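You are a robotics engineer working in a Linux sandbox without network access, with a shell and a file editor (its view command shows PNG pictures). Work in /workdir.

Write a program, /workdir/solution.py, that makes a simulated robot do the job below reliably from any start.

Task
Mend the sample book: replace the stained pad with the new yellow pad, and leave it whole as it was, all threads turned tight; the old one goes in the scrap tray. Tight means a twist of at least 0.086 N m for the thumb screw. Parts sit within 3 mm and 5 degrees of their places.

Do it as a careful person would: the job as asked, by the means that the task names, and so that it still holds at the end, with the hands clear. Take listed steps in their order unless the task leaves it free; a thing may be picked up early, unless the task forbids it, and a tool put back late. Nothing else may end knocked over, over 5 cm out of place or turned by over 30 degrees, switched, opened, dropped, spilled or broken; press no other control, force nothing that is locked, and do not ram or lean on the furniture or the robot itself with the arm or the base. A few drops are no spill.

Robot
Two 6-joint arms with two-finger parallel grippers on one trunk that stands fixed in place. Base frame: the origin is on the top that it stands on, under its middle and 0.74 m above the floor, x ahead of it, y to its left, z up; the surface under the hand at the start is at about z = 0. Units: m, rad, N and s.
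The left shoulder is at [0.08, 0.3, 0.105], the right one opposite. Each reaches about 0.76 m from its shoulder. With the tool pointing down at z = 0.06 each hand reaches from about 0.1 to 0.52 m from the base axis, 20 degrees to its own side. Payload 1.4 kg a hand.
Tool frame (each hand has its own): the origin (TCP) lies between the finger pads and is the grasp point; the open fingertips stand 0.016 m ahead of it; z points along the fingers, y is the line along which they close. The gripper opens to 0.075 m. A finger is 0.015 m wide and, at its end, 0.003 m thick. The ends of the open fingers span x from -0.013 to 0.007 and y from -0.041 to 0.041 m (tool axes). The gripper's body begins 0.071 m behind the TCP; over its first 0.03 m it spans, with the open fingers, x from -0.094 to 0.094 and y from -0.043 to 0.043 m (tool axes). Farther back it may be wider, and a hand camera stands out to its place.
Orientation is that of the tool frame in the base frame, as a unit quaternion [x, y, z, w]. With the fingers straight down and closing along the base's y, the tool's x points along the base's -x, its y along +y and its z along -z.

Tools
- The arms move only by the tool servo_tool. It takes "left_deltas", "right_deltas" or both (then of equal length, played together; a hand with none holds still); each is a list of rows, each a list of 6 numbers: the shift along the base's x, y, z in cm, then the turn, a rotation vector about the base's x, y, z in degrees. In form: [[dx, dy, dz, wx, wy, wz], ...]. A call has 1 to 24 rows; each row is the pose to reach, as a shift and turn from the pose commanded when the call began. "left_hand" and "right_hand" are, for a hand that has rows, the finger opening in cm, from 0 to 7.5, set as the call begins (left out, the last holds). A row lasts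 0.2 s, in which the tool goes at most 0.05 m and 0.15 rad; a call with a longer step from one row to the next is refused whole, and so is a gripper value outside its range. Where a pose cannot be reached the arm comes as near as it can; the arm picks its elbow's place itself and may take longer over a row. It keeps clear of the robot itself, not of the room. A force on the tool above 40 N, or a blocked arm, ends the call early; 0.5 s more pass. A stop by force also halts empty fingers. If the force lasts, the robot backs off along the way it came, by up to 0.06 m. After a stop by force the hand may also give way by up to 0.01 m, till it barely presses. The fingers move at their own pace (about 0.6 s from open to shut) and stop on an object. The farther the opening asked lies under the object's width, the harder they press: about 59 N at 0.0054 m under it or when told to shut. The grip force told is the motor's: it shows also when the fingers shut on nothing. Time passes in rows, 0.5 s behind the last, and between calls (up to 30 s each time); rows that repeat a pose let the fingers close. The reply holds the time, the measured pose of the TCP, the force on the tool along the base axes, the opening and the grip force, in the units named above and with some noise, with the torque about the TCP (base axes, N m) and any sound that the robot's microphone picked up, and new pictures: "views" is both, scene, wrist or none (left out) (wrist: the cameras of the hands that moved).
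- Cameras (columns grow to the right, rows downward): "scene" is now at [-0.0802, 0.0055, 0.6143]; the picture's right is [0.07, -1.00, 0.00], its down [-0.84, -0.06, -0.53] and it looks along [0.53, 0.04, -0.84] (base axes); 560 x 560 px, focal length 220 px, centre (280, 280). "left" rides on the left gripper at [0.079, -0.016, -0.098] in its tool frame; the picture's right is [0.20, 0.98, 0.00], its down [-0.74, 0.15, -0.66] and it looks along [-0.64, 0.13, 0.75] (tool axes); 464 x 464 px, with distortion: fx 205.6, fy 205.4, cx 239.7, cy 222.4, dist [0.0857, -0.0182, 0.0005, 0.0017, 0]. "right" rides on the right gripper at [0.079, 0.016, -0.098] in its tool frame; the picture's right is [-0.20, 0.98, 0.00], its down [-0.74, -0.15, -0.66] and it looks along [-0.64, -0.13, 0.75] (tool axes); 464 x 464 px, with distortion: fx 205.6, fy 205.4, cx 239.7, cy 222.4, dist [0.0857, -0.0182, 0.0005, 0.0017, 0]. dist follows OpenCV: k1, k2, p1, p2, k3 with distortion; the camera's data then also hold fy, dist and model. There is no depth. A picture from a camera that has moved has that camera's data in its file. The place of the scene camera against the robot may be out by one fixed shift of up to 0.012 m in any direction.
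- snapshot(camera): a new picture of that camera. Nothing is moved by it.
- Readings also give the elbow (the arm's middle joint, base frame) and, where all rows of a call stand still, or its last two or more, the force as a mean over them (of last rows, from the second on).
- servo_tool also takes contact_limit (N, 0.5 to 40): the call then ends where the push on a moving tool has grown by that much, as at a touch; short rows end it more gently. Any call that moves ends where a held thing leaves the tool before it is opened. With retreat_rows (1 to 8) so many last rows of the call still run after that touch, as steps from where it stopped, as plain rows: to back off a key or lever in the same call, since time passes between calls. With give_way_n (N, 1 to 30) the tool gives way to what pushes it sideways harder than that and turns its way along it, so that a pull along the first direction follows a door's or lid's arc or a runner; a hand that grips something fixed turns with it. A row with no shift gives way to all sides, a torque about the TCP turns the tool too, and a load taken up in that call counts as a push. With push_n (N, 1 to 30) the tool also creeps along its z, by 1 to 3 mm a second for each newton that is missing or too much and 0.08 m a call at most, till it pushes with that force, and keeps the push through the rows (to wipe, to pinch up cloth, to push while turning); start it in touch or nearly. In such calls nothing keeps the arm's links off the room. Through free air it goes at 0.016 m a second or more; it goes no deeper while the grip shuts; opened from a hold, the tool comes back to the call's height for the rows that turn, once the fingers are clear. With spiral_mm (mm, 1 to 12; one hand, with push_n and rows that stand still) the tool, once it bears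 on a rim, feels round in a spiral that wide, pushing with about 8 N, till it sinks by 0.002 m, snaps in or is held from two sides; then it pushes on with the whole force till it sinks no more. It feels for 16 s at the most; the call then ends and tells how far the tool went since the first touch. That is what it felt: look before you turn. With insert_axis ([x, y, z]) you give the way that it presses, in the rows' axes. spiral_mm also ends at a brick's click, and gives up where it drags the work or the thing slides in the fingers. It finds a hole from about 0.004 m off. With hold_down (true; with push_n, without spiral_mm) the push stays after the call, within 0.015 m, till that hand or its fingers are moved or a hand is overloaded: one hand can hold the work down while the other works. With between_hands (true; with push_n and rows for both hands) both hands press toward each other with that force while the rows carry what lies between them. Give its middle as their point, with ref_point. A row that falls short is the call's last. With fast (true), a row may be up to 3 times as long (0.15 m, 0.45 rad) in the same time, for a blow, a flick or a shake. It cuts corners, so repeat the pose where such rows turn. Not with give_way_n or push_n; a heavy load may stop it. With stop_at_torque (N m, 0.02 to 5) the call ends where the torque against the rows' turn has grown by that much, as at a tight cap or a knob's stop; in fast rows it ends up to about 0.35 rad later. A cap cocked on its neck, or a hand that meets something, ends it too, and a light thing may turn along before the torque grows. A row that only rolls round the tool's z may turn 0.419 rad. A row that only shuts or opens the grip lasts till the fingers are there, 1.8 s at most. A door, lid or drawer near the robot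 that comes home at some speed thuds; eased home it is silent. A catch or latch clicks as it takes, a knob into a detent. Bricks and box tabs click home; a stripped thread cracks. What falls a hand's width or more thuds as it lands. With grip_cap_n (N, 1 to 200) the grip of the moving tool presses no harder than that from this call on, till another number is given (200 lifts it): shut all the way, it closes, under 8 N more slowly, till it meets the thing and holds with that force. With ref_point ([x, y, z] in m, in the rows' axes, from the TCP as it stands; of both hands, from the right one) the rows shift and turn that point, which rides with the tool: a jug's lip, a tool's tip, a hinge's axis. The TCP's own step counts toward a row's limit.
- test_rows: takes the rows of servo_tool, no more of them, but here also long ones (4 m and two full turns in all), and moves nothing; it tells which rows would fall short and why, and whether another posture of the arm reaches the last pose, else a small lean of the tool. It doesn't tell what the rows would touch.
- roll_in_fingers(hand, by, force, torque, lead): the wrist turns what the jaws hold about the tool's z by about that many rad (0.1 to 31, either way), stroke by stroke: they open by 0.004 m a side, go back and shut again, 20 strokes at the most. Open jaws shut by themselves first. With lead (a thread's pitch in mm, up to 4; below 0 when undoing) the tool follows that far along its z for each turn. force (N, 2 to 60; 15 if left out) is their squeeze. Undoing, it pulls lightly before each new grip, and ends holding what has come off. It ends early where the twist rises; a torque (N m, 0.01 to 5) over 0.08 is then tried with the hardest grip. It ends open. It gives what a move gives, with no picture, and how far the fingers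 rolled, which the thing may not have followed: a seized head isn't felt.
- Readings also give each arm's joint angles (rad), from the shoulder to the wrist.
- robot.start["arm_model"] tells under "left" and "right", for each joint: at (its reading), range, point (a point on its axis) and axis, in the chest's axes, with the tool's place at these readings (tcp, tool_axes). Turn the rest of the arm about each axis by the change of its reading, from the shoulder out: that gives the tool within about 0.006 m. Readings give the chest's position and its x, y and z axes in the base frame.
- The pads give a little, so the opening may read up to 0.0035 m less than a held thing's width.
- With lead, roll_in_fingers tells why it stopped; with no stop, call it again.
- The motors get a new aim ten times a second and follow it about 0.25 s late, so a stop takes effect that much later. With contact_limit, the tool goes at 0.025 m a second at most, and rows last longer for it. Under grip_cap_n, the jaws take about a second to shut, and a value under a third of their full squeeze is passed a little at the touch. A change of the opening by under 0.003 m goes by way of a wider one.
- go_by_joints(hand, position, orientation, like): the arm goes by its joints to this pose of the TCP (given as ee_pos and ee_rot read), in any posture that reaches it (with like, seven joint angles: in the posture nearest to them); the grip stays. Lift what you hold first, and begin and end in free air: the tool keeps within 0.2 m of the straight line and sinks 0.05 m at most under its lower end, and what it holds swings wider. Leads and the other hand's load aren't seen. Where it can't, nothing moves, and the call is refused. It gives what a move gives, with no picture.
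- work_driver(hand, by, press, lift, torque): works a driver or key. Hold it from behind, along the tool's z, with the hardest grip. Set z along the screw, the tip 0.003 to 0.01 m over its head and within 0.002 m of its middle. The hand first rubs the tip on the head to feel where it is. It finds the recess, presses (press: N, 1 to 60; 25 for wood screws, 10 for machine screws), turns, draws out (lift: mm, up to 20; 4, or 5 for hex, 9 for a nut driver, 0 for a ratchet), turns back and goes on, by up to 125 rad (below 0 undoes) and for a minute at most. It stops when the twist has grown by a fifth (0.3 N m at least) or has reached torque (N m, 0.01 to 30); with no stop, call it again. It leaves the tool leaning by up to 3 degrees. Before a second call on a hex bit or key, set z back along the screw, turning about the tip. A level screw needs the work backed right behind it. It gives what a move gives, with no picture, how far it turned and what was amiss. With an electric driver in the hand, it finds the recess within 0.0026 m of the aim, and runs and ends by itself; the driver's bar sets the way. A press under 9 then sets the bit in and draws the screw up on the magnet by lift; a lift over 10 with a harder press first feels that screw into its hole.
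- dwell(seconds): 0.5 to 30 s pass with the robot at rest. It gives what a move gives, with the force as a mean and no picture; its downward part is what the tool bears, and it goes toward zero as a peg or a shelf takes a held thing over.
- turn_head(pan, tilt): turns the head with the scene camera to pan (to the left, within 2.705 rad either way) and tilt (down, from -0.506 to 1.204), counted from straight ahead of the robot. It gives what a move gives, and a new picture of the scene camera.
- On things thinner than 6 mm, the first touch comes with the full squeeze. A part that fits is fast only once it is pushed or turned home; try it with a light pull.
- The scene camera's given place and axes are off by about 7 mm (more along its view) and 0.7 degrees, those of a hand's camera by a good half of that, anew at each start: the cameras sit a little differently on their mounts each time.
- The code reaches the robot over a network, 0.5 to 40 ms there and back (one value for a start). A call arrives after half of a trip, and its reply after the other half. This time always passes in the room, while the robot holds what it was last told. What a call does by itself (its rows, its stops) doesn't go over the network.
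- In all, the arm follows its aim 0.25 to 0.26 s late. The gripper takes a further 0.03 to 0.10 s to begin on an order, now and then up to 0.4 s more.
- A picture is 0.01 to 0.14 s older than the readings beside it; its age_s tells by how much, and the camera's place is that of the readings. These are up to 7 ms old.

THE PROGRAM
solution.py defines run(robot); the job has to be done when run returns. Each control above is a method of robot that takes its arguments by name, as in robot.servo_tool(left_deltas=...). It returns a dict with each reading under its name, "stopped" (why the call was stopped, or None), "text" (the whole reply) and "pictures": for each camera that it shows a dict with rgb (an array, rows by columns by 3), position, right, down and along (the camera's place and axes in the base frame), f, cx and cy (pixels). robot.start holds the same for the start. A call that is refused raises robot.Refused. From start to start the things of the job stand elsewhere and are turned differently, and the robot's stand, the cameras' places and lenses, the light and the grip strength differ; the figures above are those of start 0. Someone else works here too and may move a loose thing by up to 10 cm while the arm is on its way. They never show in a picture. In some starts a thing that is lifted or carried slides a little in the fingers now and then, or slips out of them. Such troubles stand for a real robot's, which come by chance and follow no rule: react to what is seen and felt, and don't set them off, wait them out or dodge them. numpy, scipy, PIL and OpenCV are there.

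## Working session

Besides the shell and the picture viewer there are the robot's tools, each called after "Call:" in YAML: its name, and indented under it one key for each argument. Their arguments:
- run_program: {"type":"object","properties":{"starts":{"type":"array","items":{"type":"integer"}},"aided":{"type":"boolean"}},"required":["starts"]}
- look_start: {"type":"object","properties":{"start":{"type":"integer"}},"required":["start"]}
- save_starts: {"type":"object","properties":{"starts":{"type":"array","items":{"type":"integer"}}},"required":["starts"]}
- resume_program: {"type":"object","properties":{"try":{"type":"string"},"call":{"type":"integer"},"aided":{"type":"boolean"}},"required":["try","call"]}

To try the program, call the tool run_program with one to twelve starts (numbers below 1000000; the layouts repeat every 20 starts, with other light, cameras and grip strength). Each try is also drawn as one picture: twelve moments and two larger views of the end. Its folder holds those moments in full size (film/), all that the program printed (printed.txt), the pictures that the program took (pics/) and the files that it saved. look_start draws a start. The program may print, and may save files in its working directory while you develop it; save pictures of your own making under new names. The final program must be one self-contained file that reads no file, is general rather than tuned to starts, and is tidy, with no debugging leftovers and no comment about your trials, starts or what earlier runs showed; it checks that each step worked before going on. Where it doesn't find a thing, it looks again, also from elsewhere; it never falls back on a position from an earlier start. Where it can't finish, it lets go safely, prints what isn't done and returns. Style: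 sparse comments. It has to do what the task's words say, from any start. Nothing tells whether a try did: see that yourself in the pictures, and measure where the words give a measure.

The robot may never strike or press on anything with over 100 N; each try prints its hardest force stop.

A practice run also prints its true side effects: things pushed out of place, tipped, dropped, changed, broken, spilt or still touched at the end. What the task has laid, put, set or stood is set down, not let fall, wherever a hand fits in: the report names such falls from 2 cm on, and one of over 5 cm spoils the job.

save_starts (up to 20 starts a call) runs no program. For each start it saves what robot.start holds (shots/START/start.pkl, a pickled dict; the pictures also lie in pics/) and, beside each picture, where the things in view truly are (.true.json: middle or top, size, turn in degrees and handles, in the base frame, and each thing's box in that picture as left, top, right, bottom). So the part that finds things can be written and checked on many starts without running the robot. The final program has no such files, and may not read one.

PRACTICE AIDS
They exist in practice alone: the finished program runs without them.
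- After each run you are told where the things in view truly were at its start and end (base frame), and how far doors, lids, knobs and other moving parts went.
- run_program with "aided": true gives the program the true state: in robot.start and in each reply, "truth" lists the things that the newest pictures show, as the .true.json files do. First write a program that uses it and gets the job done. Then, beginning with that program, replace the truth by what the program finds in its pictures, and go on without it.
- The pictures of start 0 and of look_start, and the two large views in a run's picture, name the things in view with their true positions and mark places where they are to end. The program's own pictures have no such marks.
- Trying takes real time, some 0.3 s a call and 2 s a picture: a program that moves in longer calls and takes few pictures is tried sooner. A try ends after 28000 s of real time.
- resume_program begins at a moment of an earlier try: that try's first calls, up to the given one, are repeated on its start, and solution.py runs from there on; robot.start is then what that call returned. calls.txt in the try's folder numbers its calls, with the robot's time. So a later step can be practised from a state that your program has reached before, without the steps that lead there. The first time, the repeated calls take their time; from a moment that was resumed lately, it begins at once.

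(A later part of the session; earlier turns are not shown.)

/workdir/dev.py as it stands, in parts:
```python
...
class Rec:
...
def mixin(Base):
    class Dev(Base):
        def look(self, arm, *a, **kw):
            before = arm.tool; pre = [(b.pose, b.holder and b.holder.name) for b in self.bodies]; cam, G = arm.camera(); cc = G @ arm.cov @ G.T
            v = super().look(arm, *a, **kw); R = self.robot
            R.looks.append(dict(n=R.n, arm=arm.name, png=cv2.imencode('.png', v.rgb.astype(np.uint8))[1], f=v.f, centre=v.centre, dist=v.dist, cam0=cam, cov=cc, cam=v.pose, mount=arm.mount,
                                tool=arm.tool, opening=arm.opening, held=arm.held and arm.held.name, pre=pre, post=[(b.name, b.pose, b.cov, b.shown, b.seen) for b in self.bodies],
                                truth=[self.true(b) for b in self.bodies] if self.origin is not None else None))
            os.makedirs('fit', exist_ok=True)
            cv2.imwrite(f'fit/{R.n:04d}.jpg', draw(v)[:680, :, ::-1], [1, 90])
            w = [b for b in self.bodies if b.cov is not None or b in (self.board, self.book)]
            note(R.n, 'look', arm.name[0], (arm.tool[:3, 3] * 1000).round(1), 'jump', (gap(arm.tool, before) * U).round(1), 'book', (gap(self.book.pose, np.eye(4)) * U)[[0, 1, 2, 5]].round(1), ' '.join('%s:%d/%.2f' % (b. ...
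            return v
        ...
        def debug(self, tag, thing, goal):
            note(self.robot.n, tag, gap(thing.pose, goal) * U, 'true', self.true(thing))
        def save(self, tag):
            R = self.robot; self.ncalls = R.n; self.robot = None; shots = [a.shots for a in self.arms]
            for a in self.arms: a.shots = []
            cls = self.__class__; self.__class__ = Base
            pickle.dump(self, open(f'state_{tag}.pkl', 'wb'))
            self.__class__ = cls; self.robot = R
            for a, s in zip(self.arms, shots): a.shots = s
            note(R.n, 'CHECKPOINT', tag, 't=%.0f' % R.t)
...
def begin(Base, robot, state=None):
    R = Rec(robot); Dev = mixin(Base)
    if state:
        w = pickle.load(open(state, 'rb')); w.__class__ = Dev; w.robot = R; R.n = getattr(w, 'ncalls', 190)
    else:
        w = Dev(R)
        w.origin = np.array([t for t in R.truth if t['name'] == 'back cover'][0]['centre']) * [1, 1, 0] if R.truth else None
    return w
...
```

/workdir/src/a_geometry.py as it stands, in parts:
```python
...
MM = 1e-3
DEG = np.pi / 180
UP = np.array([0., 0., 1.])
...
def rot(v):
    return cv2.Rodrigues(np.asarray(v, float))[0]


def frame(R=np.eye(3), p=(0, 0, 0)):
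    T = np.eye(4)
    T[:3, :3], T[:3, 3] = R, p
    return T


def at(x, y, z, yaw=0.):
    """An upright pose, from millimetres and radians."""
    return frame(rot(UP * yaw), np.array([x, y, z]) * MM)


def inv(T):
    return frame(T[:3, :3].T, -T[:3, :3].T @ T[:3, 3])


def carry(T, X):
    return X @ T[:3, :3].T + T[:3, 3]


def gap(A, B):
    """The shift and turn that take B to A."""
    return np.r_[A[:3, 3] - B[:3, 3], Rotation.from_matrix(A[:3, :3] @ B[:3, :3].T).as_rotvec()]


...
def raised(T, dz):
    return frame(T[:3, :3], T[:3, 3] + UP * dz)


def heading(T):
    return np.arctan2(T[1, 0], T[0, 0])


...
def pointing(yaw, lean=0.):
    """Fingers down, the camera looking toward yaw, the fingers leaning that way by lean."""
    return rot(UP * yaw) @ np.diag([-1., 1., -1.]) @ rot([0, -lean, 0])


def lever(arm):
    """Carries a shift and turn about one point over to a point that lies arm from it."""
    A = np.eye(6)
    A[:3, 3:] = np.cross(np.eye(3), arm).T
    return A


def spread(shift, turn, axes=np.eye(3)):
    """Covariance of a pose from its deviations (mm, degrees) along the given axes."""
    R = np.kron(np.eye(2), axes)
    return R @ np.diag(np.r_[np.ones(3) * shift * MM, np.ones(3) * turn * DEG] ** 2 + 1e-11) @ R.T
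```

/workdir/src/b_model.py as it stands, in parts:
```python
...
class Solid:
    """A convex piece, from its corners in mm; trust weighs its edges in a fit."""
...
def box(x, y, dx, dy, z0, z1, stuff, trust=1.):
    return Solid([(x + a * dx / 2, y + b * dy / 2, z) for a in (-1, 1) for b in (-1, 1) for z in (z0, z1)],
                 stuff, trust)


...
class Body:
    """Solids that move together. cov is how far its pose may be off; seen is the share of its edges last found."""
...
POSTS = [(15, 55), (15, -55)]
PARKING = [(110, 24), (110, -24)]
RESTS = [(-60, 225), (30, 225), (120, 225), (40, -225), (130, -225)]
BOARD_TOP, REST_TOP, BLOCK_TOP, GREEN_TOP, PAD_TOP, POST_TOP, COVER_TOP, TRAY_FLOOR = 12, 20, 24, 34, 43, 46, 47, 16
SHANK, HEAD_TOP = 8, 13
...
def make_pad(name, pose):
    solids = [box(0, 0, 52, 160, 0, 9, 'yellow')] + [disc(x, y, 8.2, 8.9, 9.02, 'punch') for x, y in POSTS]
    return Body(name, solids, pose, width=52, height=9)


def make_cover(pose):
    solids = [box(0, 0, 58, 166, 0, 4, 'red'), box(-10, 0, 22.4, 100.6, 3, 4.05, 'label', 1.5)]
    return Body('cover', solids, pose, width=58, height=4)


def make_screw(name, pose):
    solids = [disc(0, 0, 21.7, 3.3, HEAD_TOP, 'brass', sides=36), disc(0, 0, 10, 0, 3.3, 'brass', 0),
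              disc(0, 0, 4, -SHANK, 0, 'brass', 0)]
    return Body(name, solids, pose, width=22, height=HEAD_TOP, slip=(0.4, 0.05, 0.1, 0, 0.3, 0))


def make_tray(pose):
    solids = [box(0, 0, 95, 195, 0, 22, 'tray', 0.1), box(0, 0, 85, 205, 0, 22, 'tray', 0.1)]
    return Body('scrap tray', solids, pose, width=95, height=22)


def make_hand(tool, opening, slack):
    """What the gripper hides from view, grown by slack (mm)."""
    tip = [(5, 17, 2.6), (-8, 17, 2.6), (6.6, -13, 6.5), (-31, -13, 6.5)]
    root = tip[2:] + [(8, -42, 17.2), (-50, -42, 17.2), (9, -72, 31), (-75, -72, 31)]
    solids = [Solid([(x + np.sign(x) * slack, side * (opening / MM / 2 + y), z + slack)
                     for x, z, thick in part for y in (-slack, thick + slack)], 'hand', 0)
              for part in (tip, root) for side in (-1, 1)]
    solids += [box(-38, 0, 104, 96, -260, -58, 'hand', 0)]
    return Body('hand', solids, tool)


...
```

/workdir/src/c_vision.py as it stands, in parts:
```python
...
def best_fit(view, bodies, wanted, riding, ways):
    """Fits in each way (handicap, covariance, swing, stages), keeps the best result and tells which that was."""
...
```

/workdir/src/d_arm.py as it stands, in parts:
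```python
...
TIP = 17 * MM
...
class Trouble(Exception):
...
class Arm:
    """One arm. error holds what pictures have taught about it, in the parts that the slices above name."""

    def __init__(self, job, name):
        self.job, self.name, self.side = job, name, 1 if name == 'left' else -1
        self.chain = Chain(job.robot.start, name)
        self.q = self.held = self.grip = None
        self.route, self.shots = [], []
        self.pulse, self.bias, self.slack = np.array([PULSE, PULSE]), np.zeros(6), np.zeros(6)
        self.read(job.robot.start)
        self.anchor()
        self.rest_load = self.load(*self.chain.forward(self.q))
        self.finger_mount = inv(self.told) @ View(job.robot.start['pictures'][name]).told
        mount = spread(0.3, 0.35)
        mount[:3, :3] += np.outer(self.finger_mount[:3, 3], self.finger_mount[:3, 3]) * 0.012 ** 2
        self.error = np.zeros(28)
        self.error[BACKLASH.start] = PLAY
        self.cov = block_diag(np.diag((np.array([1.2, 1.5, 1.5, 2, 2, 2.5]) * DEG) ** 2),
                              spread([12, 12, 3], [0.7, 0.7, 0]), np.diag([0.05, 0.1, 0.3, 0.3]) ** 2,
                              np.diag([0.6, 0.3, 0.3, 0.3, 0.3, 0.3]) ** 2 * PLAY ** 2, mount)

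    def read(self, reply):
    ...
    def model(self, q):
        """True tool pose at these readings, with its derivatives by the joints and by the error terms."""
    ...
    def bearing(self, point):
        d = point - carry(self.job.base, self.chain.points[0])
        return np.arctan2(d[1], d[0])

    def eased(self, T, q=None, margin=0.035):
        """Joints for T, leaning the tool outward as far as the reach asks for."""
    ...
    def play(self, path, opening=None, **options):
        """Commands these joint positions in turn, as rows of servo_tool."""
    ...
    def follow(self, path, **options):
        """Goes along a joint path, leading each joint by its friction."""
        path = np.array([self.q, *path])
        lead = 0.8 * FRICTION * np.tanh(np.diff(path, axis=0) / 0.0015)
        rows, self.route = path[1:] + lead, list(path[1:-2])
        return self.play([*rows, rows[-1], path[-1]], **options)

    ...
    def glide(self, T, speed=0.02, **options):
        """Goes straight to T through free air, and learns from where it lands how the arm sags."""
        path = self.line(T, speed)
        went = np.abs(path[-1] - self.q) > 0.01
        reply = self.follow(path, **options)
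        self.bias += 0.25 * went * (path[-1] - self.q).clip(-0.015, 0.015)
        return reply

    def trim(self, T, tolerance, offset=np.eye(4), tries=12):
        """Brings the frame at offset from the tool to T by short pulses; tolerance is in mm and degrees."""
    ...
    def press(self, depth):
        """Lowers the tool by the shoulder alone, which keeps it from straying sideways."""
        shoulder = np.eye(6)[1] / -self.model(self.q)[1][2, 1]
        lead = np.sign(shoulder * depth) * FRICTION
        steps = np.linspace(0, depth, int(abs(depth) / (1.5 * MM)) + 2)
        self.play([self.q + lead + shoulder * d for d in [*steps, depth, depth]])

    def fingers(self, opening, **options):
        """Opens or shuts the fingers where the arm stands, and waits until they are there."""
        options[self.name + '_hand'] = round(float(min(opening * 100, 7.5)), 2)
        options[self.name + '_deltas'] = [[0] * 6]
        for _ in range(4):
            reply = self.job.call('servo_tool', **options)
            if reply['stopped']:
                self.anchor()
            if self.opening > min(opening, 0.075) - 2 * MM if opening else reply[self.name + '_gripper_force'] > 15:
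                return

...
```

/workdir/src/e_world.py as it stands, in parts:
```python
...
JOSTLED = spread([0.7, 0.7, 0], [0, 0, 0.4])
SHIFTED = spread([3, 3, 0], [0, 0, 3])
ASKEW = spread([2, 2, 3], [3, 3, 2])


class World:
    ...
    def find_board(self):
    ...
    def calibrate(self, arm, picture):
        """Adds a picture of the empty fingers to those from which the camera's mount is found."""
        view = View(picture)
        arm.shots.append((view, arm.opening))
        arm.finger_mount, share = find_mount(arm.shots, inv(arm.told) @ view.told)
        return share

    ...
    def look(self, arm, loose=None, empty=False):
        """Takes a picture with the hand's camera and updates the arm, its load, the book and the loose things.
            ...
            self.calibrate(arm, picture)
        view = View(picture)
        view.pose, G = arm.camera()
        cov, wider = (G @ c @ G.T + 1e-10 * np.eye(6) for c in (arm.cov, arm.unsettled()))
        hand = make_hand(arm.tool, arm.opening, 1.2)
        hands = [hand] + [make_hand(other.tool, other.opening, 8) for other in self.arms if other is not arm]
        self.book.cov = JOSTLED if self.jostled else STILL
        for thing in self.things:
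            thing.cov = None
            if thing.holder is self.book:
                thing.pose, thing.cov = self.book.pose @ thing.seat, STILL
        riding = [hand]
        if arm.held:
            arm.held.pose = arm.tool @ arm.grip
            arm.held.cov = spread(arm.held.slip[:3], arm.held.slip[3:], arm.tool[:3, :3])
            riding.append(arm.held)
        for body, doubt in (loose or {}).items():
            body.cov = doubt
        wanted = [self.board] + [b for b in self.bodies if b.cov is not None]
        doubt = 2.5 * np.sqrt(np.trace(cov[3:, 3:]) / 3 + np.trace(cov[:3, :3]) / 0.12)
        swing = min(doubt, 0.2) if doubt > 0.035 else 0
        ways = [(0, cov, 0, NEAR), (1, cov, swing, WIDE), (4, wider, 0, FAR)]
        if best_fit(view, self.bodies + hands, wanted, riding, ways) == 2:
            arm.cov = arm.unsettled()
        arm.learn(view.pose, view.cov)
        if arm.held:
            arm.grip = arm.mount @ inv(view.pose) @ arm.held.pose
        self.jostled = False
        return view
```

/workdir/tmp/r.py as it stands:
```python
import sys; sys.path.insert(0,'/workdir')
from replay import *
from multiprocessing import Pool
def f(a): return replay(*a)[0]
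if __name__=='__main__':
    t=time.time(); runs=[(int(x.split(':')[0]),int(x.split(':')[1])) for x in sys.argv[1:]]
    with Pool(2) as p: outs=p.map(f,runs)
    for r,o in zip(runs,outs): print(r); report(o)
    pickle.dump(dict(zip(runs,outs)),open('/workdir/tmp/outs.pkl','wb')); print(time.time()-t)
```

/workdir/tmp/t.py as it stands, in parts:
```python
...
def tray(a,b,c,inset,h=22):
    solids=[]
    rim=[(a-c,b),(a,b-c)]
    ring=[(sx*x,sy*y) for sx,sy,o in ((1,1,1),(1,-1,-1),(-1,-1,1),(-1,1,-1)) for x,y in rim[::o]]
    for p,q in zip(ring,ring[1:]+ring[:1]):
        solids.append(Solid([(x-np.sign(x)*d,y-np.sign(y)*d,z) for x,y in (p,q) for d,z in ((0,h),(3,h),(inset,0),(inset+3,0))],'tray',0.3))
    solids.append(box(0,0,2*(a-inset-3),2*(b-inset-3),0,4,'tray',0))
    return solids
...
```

```bash
cd /workdir && python3 - <<'E'
p='src/b_model.py'; s=open(p).read()
a=s.index('def make_tray'); b=s.index('def make_hand')
s=s[:a]+'''def make_tray(pose):
    rim = [(41, 100), (47.5, 93.5), (47.5, -93.5), (41, -100), (-41, -100), (-47.5, -93.5), (-47.5, 93.5), (-41, 100)]
    walls = [Solid([(x - np.sign(x) * inset, y - np.sign(y) * inset, z) for x, y in ends
                    for inset, z in ((0, 22), (3, 22), (5.5, 0), (8.5, 0))], 'tray', 0.2)
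             for ends in zip(rim, rim[1:] + rim[:1])]
    return Body('scrap tray', walls + [box(0, 0, 80, 185, 0, TRAY_FLOOR - BOARD_TOP, 'tray', 0)], pose, 95, 22)


'''+s[b:]
s=s.replace('''    return Body(name, solids, pose, width=52, height=9)''','''    return Body(name, solids, pose, 52, 9)''').replace("pose, width=58, height=4)","pose, 58, 4)").replace("pose, width=22, height=HEAD_TOP, slip=","pose, 22, HEAD_TOP, slip=")
open(p,'w').write(s)

p='src/e_world.py'; s=open(p).read()
s=s.replace('''            thing.cov = None
            if thing.holder''','''            thing.cov = JOSTLED
            if thing.holder''')
s=s.replace("        wanted = [self.board] + [b for b in self.bodies if b.cov is not None]\n","")
s=s.replace("best_fit(view, self.bodies + hands, wanted, riding, ways)","best_fit(view, self.bodies + hands, self.bodies, riding, ways)")
s=s.replace('''ASKEW = spread([2, 2, 3], [3, 3, 2])
''','''ASKEW = spread([2, 2, 3], [3, 3, 2])
SUNK = spread([0.2, 0.2, 3], [1, 1, 0])
''')
open(p,'w').write(s)

p='src/d_arm.py'; s=open(p).read()
s=s.replace('''    def fingers(self, opening''','''    def rise(self, lift, speed=0.005):
        """Lifts the tool straight up by at least this much."""
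        goal = raised(self.tool, lift)
        if lift > 4 * MM:
            self.glide(goal, speed)
        for extra in range(3):
            short = goal[2, 3] - self.tool[2, 3]
            if short > MM:
                self.press(-short - extra * MM)

    def fingers(self, opening''')
s=s.replace("        self.q = self.held = self.grip = None\n","        self.q = self.held = self.grip = None\n        self.away = True\n")
open(p,'w').write(s)
E
cat > src/f_job.py <<'E'
from e_world import *
# ---------------------------------------------------------------- the job

CLEAR = 92 * MM             # height of the TCP at which the empty fingers pass over everything
CARRY = 54 * MM             # height of the underside of a carried thing
HOLD = 21.5 * MM            # of the TCP over the collar of a gripped screw
HOVER = 3 * MM              # over the mouth of a hole, while aiming
PITCH, THREAD = 0.7 * MM, 6
SQUEEZE = 26                # N; the fingers slip on a screw's head at about 0.011 N m for each newton
TIGHT = 0.12                # N m over the wrist's own friction
ROUGH, FINE = (1.2, 1.2, 2, 2, 2, 4), (0.3, 0.3, 1.5, 1.5, 1.5, 0.2)


def within(A, B, tolerance):
    return (np.abs(gap(A, B)) < np.array(tolerance) * np.repeat([MM, DEG], 3)).all()


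def screw_grip(screw, yaw):
    return frame(pointing(yaw), screw.pose[:3, 3] + UP * HOLD)


def flat_grip(side, lean, low):
    """The tool in the frame of a pad or cover, gripping across it with the fingertips low over its underside."""
    R = pointing(side * np.pi / 2, lean)
    tips = np.array([[5 * MM, 0, TIP], [-8 * MM, 0, TIP]]) @ R.T
    return frame(R, [0, -(R @ [-3 * MM, 0, 12 * MM])[1], low - tips[:, 2].min()])


def align(a, b):
    """The smallest rotation that takes the direction a to b."""
    axis = np.cross(a, b)
    return rot(axis / (np.linalg.norm(axis) + 1e-12) * np.arctan2(np.linalg.norm(axis), np.dot(a, b)))


class Job(World):
    def travel(self, arm, T, height=CLEAR, **options):
        """Goes up to this height, across, and down to T."""
        arm.rise(height - 3 * MM - arm.tool[2, 3], 0.01)
        arm.glide(raised(T, max(height - T[2, 3], 0)), 0.025, **options)
        if T[2, 3] < height:
            arm.glide(T, 0.01)

    def withdraw(self, arm):
        if not arm.away:
            home = carry(self.base, np.array([0.27, arm.side * 0.35, 0.13]))
            self.travel(arm, frame(pointing(heading(self.base)), home), 0.105)
            arm.away = True

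    def use(self, arm):
        """Clears the way for this arm."""
        self.withdraw(self.right if arm is self.left else self.left)
        arm.away = False
        return arm

    def begin(self, arm):
        """Finds the mount of the hand's camera and the arm's errors, on the way to the book."""
        self.use(arm)
        self.calibrate(arm, self.robot.start['pictures'][arm.name])
        self.look(arm)
        for x, y, z, yaw in ((0, 190, 120, 20), (-20, 130, 110, 70), (0, 90, 110, 30)):
            arm.glide(frame(pointing(-arm.side * yaw * DEG), np.array([x, arm.side * y, z]) * MM))
            self.look(arm, empty=True)

    # ------------------------------------------------------------ gripping

    def close_on(self, arm, thing, pose, tolerance, loose=None):
        """Brings the open fingers to pose(), which may change with each look, and shuts them on the thing."""
        for _ in range(4):
            self.look(arm, loose)
            if within(pose(), arm.tool, 1.5 * np.array(tolerance)):
                break
            if arm.trim(pose(), tolerance) and tolerance is ROUGH:
                break
        arm.fingers(0, grip_cap_n=SQUEEZE)
        self.jostled = thing.holder is self.book
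        if not -3.5 * MM < arm.opening - thing.width < 1.5 * MM:
            raise Trouble(f'the {thing.name} is not between the fingers')

    def hold(self, arm, thing):
        """Notes that the thing now rides in the fingers, which have centred it."""
        grip, middle = inv(arm.tool) @ thing.pose, UP * thing.height / 2
        if thing in self.screws:
            R = align(grip[:3, 2], grip[:3, 2] * [1, 0, 1]) @ grip[:3, :3]
        else:
            R = align(grip[:3, 0], grip[:3, 0] * [0, 1, 0]) @ grip[:3, :3]
        arm.held, arm.grip, thing.holder = thing, frame(R, carry(grip, middle) * [1, 0, 1] - R @ middle), None

    def let_go(self, arm, room=12 * MM):
        if arm.held:
            arm.play([arm.q])
        arm.fingers(arm.opening + room)
        arm.held = None

    def insert(self, arm, goal, depth, tolerance):
        """Lowers the held thing to goal(), over the last depth of which it runs in a hole or on the posts."""
        thing = arm.held
        ends = np.array([(0, 0, -SHANK)] if thing in self.screws else [(x, y, 0) for x, y in POSTS]) * MM
        key = frame(p=ends.mean(0))
        height = lambda: (carry(thing.pose, ends) - carry(goal(), ends))[:, 2].max()
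        for attempt in range(12):
            shift = np.r_[np.cos(2.4 * attempt), np.sin(2.4 * attempt), 0] * 0.4 * MM * np.sqrt(max(attempt - 1, 0))
            for _ in range(5):
                self.look(arm)
                tool, J, _ = arm.model(arm.q)
                way = (lever((thing.pose @ key)[:3, 3] - tool[:3, 3]) @ J)[:3, 1]
                above = frame(p=shift + UP * depth + way / way[2] * HOVER) @ goal() @ key
                if within(above, thing.pose @ key, 1.3 * np.array(tolerance)):
                    break
                if not within(above, thing.pose @ key, (4, 4, 4, 4, 4, 20)):
                    arm.glide(raised(above, MM) @ inv(arm.grip @ key), 0.004)
                arm.trim(above, tolerance, arm.grip @ key)
            self.debug('above', thing, goal())
            if not within(above, thing.pose @ key, (4, 4, 4, 5, 5, 20)):
                break
            arm.press(height() - depth + min(depth, 4 * MM) + 3 * MM)
            self.jostled = True
            self.debug('pressed', thing, goal())
            if height() < depth - MM:
                if height() > 2 * MM:
                    arm.glide(raised(goal(), -2 * MM) @ inv(arm.grip), 0.002)
                self.look(arm)
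                self.debug('down', thing, goal())
                if height() < min(depth / 2, 2.5 * MM):
                    return
            arm.rise(depth + HOVER - height(), 0.003)
            self.jostled = True
        raise Trouble(f'the {thing.name} would not go into place')

    # ------------------------------------------------------------ screws

    def swing_room(self, arm, post):
        """The yaws between which the hand can turn about a post."""
        top = at(*post, COVER_TOP + 5)[:3, 3] + UP * HOLD
        yaws = arm.bearing(top) + np.arange(-100, 101, 10) * DEG
        good = np.r_[0, [arm.margin(frame(pointing(yaw), top)) > 0.04 for yaw in yaws], 0]
        runs = np.flatnonzero(np.diff(good)).reshape(-1, 2)
        if not len(runs):
            return 0., 0.
        first, last = runs[np.diff(runs).argmax()]
        return yaws[first], yaws[last - 1]

    def arm_for(self, post):
        return self.use(max(self.arms, key=lambda arm: np.diff(self.swing_room(arm, post))[0] + 0.15 * arm.side))

    def swing(self, arm, centre, start, end, rise, step):
        """Turns the hand about the upright through centre."""
        path = [arm.q]
        for t in np.linspace(0, 1, int(abs(end - start) / step) + 3)[1:]:
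            path.append(arm.eased(frame(pointing(start + t * (end - start)), centre + UP * rise * t), path[-1], 0.02))
        arm.follow(path[1:], fast=True)
        arm.bias += 0.25 * (path[-1] - arm.q).clip(-0.015, 0.015) * (arm.opening > 0.03)

    def regrip(self, arm, screw, yaw, tolerance=ROUGH):
        """Swings the open hand round the screw to this yaw and grips it."""
        now = arm.bearing(screw.pose[:3, 3])
        now += (heading(arm.tool) - now) % (2 * np.pi) - np.pi
        if arm.opening < 0.03:
            self.let_go(arm, 16 * MM)
        self.swing(arm, screw.pose[:3, 3] + UP * (HOLD + 2 * MM), now, yaw, -2 * MM, 0.3)
        self.close_on(arm, screw, lambda: screw_grip(screw, yaw), tolerance)

    def turn(self, arm, screw, start, end):
        rise = PITCH * (end - start) / (2 * np.pi)
        self.swing(arm, screw.pose[:3, 3] + UP * (HOLD - MM), start, end, rise, 0.22)
        height = np.clip(screw.seat[2, 3] + rise - COVER_TOP * MM, 0, PITCH * THREAD)
        self.seat(screw, raised(screw.seat, COVER_TOP * MM + height - screw.seat[2, 3]))

    def unscrew(self, arm, screw, post):
        """Turns the screw out, and ends holding it clear of the cover."""
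        low, high = self.swing_room(arm, post)
        self.travel(arm, raised(screw_grip(screw, low), 22 * MM), opening=0.04)
        self.look(arm)
        arm.glide(screw_grip(screw, low), 0.008)
        # the strokes without a test end short of the thread's end, so the screw is never left loose in the post
        safe = 2 * np.pi * (THREAD - (screw.seat[2, 3] - COVER_TOP * MM) / PITCH) - 30 * DEG
        count = int(np.ceil(safe / (high - low)))
        for _ in range(count):
            self.regrip(arm, screw, low)
            self.turn(arm, screw, low, low + safe / count)
        for _ in range(int(2 * np.pi * THREAD / (high - low))):
            self.regrip(arm, screw, low, (0.6, 0.6, 1.5, 1.5, 1.5, 4))
            self.turn(arm, screw, low, high)
            if self.comes_out(arm, screw):
                return
        raise Trouble(f'the {screw.name} would not come out')

    def comes_out(self, arm, screw):
        """Lifts the gripped screw a little and sees whether the book stays down; if not, lowers it again."""
        self.look(arm)
        self.hold(arm, screw)
        book, start = self.book.pose, arm.tool
        arm.rise(3.8 * MM)
        self.look(arm, {self.book: ASKEW})
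        follows = carry(self.book.pose, screw.seat[:3, 3])[2] - screw.seat[2, 3]
        lift = arm.tool[2, 3] - start[2, 3]
        self.debug(f'lifted {lift * 1000:.1f} follows {follows * 1000:.1f}', screw, book)
        self.book.pose = book
        if lift > 2 * MM and follows < 0.4 * lift:
            return True
        arm.press(lift + 2 * MM)
        self.let_go(arm, 16 * MM)
        self.seat(screw, screw.seat)
        return False

    def parking_grip(self, arm, point):
        """The tool for a screw that stands at point: turned to reach well, and leaning no more than it must."""
        above = point + UP * (HOLD + (SHANK + 5) * MM)
        yaws = arm.bearing(point) + np.arange(60, 111, 5) * DEG
        for lean in np.arange(0, 13, 2) * DEG:
            outward = rot(rot(UP * arm.bearing(point)) @ [0, -lean, 0])
            margin, yaw = max((arm.margin(frame(outward @ pointing(yaw), above)), yaw) for yaw in yaws)
            if margin > 0.08:
                break
        return frame(outward @ pointing(yaw), point + outward @ UP * HOLD)

    def convey(self, arm, above):
        """Carries the held screw over the book's edge to the pose above."""
        screw, height = arm.held, CARRY + SHANK * MM
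        arm.rise(min(height - screw.pose[2, 3], 12 * MM))
        for pose in (screw.pose, above):
            way = frame(pose[:3, :3], (screw.pose[:3, 3] + above[:3, 3]) / 2 * [1, 1, 0] + UP * height)
        arm.glide(way @ inv(arm.grip), 0.015)
        arm.glide(above @ inv(arm.grip), 0.01)

    def park(self, arm, screw, hole):
        mouth = at(*hole, BLOCK_TOP)[:3, 3]
        R = (self.parking_grip(arm, mouth) @ arm.grip)[:3, :3]
        goal = frame(R, mouth + R @ UP * SHANK * MM * 0.7 * [1, 1, 0])
        self.convey(arm, raised(goal, (SHANK + 6) * MM))
        self.insert(arm, lambda: goal, SHANK * MM, (0.5, 0.5, 1.5, 3, 3, 10))
        self.let_go(arm, 16 * MM)
        screw.pose = at(*hole, BLOCK_TOP)
        arm.rise(15 * MM)
        self.look(arm, {screw: ASKEW})
        self.debug('parked', screw, at(*hole, BLOCK_TOP))

    def take_out(self, screw, post, hole):
        arm = self.arm_for(post)
        self.unscrew(arm, screw, post)
        self.save('out' + screw.name[0])
        self.park(arm, screw, hole)

    def pick_screw(self, arm, screw):
        self.travel(arm, raised(self.parking_grip(arm, screw.pose[:3, 3]), 12 * MM), opening=0.04)
        self.look(arm, {screw: SHIFTED})
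        first = self.parking_grip(arm, screw.pose[:3, 3])
        arm.glide(first, 0.005)
        self.close_on(arm, screw, lambda: frame(first[:3, :3], screw.pose[:3, 3] - first[:3, 2] * HOLD),
                      (0.6, 0.6, 1, 1.5, 1.5, 4))
        self.look(arm)
        self.debug('gripped', screw, np.eye(4))
        self.hold(arm, screw)

    def screw_in(self, screw, post):
        """Takes a parked screw to its post and turns it tight."""
        arm = self.arm_for(post)
        low, high = self.swing_room(arm, post)
        self.pick_screw(arm, screw)
        seat = at(*post, COVER_TOP + PITCH * THREAD / MM, high - heading(frame(pointing(0.)) @ arm.grip))
        self.convey(arm, raised(self.book.pose @ seat, 10 * MM))
        self.save('over' + screw.name[0])
        self.insert(arm, lambda: self.book.pose @ seat, (POST_TOP + SHANK) * MM - seat[2, 3], (0.3, 0.3, 1.5, 1.5, 1.5, 5))
        self.save('in' + screw.name[0])
        arm.held = None
        self.seat(screw, seat)
        self.tighten(arm, screw, low, high)

    def tighten(self, arm, screw, low, high):
        """Runs the gripped screw down in long strokes, then in short ones until the wrist feels it tight."""
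        free = 2 * np.pi * THREAD - 40 * DEG
        count = int(np.ceil(free / (high - low)))
        twists = []
        for _ in range(count):
            self.turn(arm, screw, high, high - free / count)
            twists.append(arm.twist)
            self.debug(f'twist {arm.twist}', screw, self.book.pose)
            self.regrip(arm, screw, high)
        yaw, felt = high, 0
        for _ in range(24):
            if yaw - 40 * DEG < low:
                yaw = high
                self.regrip(arm, screw, yaw)
            self.turn(arm, screw, yaw, yaw - 40 * DEG)
            yaw -= 40 * DEG
            felt = felt + 1 if arm.twist > np.median(twists) + TIGHT else 0
            self.debug(f'short twist {arm.twist}', screw, self.book.pose)
            if felt == 2:
                break
        self.let_go(arm, 16 * MM)
        arm.rise(15 * MM)
        self.look(arm, {screw: SUNK})
        self.debug('tight', screw, self.book.pose)
        if felt < 2:
            raise Trouble(f'the {screw.name} did not turn tight')

    # ------------------------------------------------------------ pads and cover

    def plan_grip(self, arm, thing, goal):
        low = 3 * MM if thing is not self.cover else max(-3 * MM, (BOARD_TOP + 0.7) * MM - thing.pose[2, 3])
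        for lean in np.arange(0, 28, 3) * DEG:
            for side in (-arm.side, arm.side):
                grip = flat_grip(side, lean, low)
                if all(arm.margin(raised(pose, height) @ grip) > 0.08
                       for pose in (thing.pose, goal) for height in (0, CARRY + 3 * MM - pose[2, 3])):
                    return grip
        raise Trouble(f'the {arm.name} hand has no grip on the {thing.name}')

    def pick(self, arm, thing, goal):
        """Grips a pad or the cover so that it can be taken to goal, and lifts it."""
        loose = None if thing.holder else {thing: SHIFTED}
        grip = self.plan_grip(self.use(arm), thing, goal)
        self.travel(arm, raised(thing.pose @ grip, 22 * MM), opening=0.075)
        self.look(arm, loose)
        self.debug('found', thing, np.eye(4))
        if thing.seen < 0.3:
            raise Trouble(f'the {thing.name} is not in its place')
        arm.glide(thing.pose @ grip, 0.006)
        self.close_on(arm, thing, lambda: thing.pose @ grip, (0.7, 1.5, 0.9, 1.5, 1, 0.7), loose)
        self.look(arm, loose)
        self.hold(arm, thing)
        arm.rise(CARRY - thing.pose[2, 3], 0.003)
        self.jostled = True
        self.look(arm)
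        self.debug('lifted', thing, np.eye(4))

    def bring(self, arm, goal, gap_left):
        """Carries the held thing level to gap_left over goal."""
        arm.glide(raised(goal, CARRY - goal[2, 3]) @ inv(arm.grip), 0.02)
        if goal[2, 3] + gap_left < CARRY - 8 * MM:
            self.look(arm)
            arm.glide(raised(goal, gap_left) @ inv(arm.grip), 0.006)

    def set_down(self, arm, thing, goal):
        self.pick(arm, thing, goal)
        self.bring(arm, goal, 8 * MM)
        self.look(arm)
        arm.trim(raised(goal, 6 * MM), (1.5, 1.5, 3, 1, 1, 1), arm.grip)
        arm.glide(raised(goal, -2.5 * MM) @ inv(arm.grip), 0.002)
        self.look(arm)
        self.debug('down', thing, goal)
        self.let_go(arm, 10 * MM)
        arm.rise(25 * MM)
        self.look(arm, {thing: ASKEW})
        self.debug('set', thing, goal)
        thing.pose = at(*thing.pose[:2, 3] / MM, goal[2, 3] / MM, heading(thing.pose))

    def stack(self, arm, thing, height):
        """Threads a pad or the cover on the posts, down to this height."""
        seat, depth = at(0, 0, height), (POST_TOP - height) * MM
        self.pick(arm, thing, self.book.pose @ seat)
        self.bring(arm, self.book.pose @ seat, depth + HOVER)
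        self.save('over' + thing.name[0])
        self.insert(arm, lambda: self.book.pose @ seat, depth, FINE)
        self.let_go(arm)
        self.seat(thing, seat)
        arm.rise(20 * MM)
        self.look(arm, {thing: ASKEW})
        self.debug('stacked', thing, self.book.pose @ seat)
E
python3 - <<'E'
p='/workdir/src/f_job.py'; s=open(p).read()
s=s.replace('''        for pose in (screw.pose, above):
            way = frame(pose[:3, :3], (screw.pose[:3, 3] + above[:3, 3]) / 2 * [1, 1, 0] + UP * height)
''','''        R = max(screw.pose, above, key=lambda pose: pose[0, 3])[:3, :3]
        way = frame(R, (screw.pose[:3, 3] + above[:3, 3]) / 2 * [1, 1, 0] + UP * height)
''')
open(p,'w').write(s)
p='/workdir/dev.py'; s=open(p).read()
s=s.replace("mount=arm.mount,\n","mount=arm.mount, finger_mount=arm.finger_mount, slack=arm.slack, error=arm.error, merits=v.merits,\n")
s=s.replace("' '.join('%s:%d/%.2f' % (b.name[:4], b.shown, b.seen) for b in w if b.shown))","'w%d' % np.argmax(v.merits), ' '.join('%s:%d/%.2f' % (b.name[:4], b.shown, b.seen) for b in w if b.shown))")
s=s.replace("        w = Dev(R)\n","        pickle.dump(R.start, open('start.pkl', 'wb')); w = Dev(R)\n")
open(p,'w').write(s)
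E
cat > flow.py <<'E'
from dev import *
from f_job import *
def flow(w, first=None, last=None):
    L, R = w.arms
    def begun(): w.find_board(); w.begin(R); w.begin(L)
    steps = [('begun', begun), ('parkedl', lambda: w.take_out(w.screws[0], POSTS[0], PARKING[0])), ('parkedr', lambda: w.take_out(w.screws[1], POSTS[1], PARKING[1])),
             ('cover', lambda: w.set_down(L, w.cover, at(*RESTS[1], REST_TOP))), ('old', lambda: w.set_down(R, w.old, raised(w.tray.pose, 4 * MM))),
             ('stacked', lambda: w.stack(L, w.new, GREEN_TOP)), ('covered', lambda: w.stack(L, w.cover, PAD_TOP)),
             ('tightl', lambda: w.screw_in(w.screws[0], POSTS[0])), ('tightr', lambda: w.screw_in(w.screws[1], POSTS[1])), ('done', lambda: [w.withdraw(a) for a in w.arms])]
    names = [n for n, _ in steps]
    for n, f in steps[names.index(first) + 1 if first else 0:names.index(last) + 1 if last else None]:
        f(); w.save(n)
E
cat solution.py; OMP_NUM_THREADS=1 OPENBLAS_NUM_THREADS=1 python3 tmp/r.py 16:1 16:7
```

```text
import sys; sys.path.insert(0, '/workdir')
from flow import *
def run(robot):
    w = begin(Job, robot)
    guarded(w, lambda: flow(w))
(16, 1)
cover              n= 4 mean [-0.34  0.39  0.16] rms [0.45 0.49 0.38] | old rms [0.54 0.73 1.23]
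left thumb screw   n= 6 mean [0.54 0.53 0.11] rms [0.57 0.64 0.38] | old rms [0.28 0.46 0.85]
new pad            n=23 mean [-0.18  0.22  0.79] rms [0.34 0.43 0.84] | old rms [1.29 0.52 3.17]
right thumb screw  n=22 mean [0.5  0.22 0.23] rms [0.58 0.36 0.44] | old rms [0.41 0.36 1.51]
stained pad        n= 4 mean [-0.42  0.27  0.55] rms [0.6  0.35 0.67] | old rms [0.93 0.82 0.88]
left foot [11.83 -0.39 -0.04  0.3  -0.66 -0.  ] sag [-0.01 -0.01 -0.09  0.06] bl [2.58 0.36 0.19 0.38 0.35 0.37] mount [ 0.62 -0.08 -0.68 -0.47 -0.01 -0.05]
right foot [-5.62 -2.68  0.59  0.08 -0.92 -0.  ] sag [-0.01 -0.02  0.02 -0.02] bl [ 3.2   0.14 -0.18  0.37  0.45 -0.01] mount [ 0.36  0.1  -0.43  0.4  -0.06 -0.03]
ways [84 25  2]
jump rms [0.35 0.41 0.43 0.06 0.07 0.09] max [1.54 1.55 1.84 0.25 0.33 0.39]
(16, 7)
cover              n=10 mean [-0.27  0.31 -0.33] rms [0.37 0.56 0.46] | old rms [0.42 1.   0.42]
left thumb screw   n= 8 mean [-0.21  0.37  0.02] rms [0.32 0.54 0.36] | old rms [0.44 0.32 1.16]
new pad            n= 5 mean [-0.45  0.19  0.79] rms [0.49 0.58 0.86] | old rms [0.37 1.17 0.61]
right thumb screw  n= 4 mean [-0.2   0.45  0.58] rms [0.46 0.52 0.68] | old rms [0.64 0.37 0.98]
stained pad        n= 4 mean [-0.11  0.59  0.1 ] rms [0.34 0.59 0.31] | old rms [0.32 0.55 0.43]
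left foot [24.16  9.59 -1.35 -0.14 -1.11  0.  ] sag [-0.03 -0.01 -0.13  0.18] bl [2.26 0.12 0.27 0.39 0.33 0.12] mount [ 0.9  -0.2  -0.99 -0.25  0.01 -0.02]
right foot [16.68  1.75 -0.91 -0.15 -0.53 -0.  ] sag [-0.01 -0.02 -0.08 -0.09] bl [3.31 0.13 0.12 0.01 0.36 0.13] mount [ 0.57  0.17 -0.67  0.35 -0.18 -0.07]
ways [95 13  4]
jump rms [0.35 0.41 0.34 0.06 0.07 0.11] max [1.37 1.54 1.57 0.24 0.35 0.39]
37.34672546386719
```

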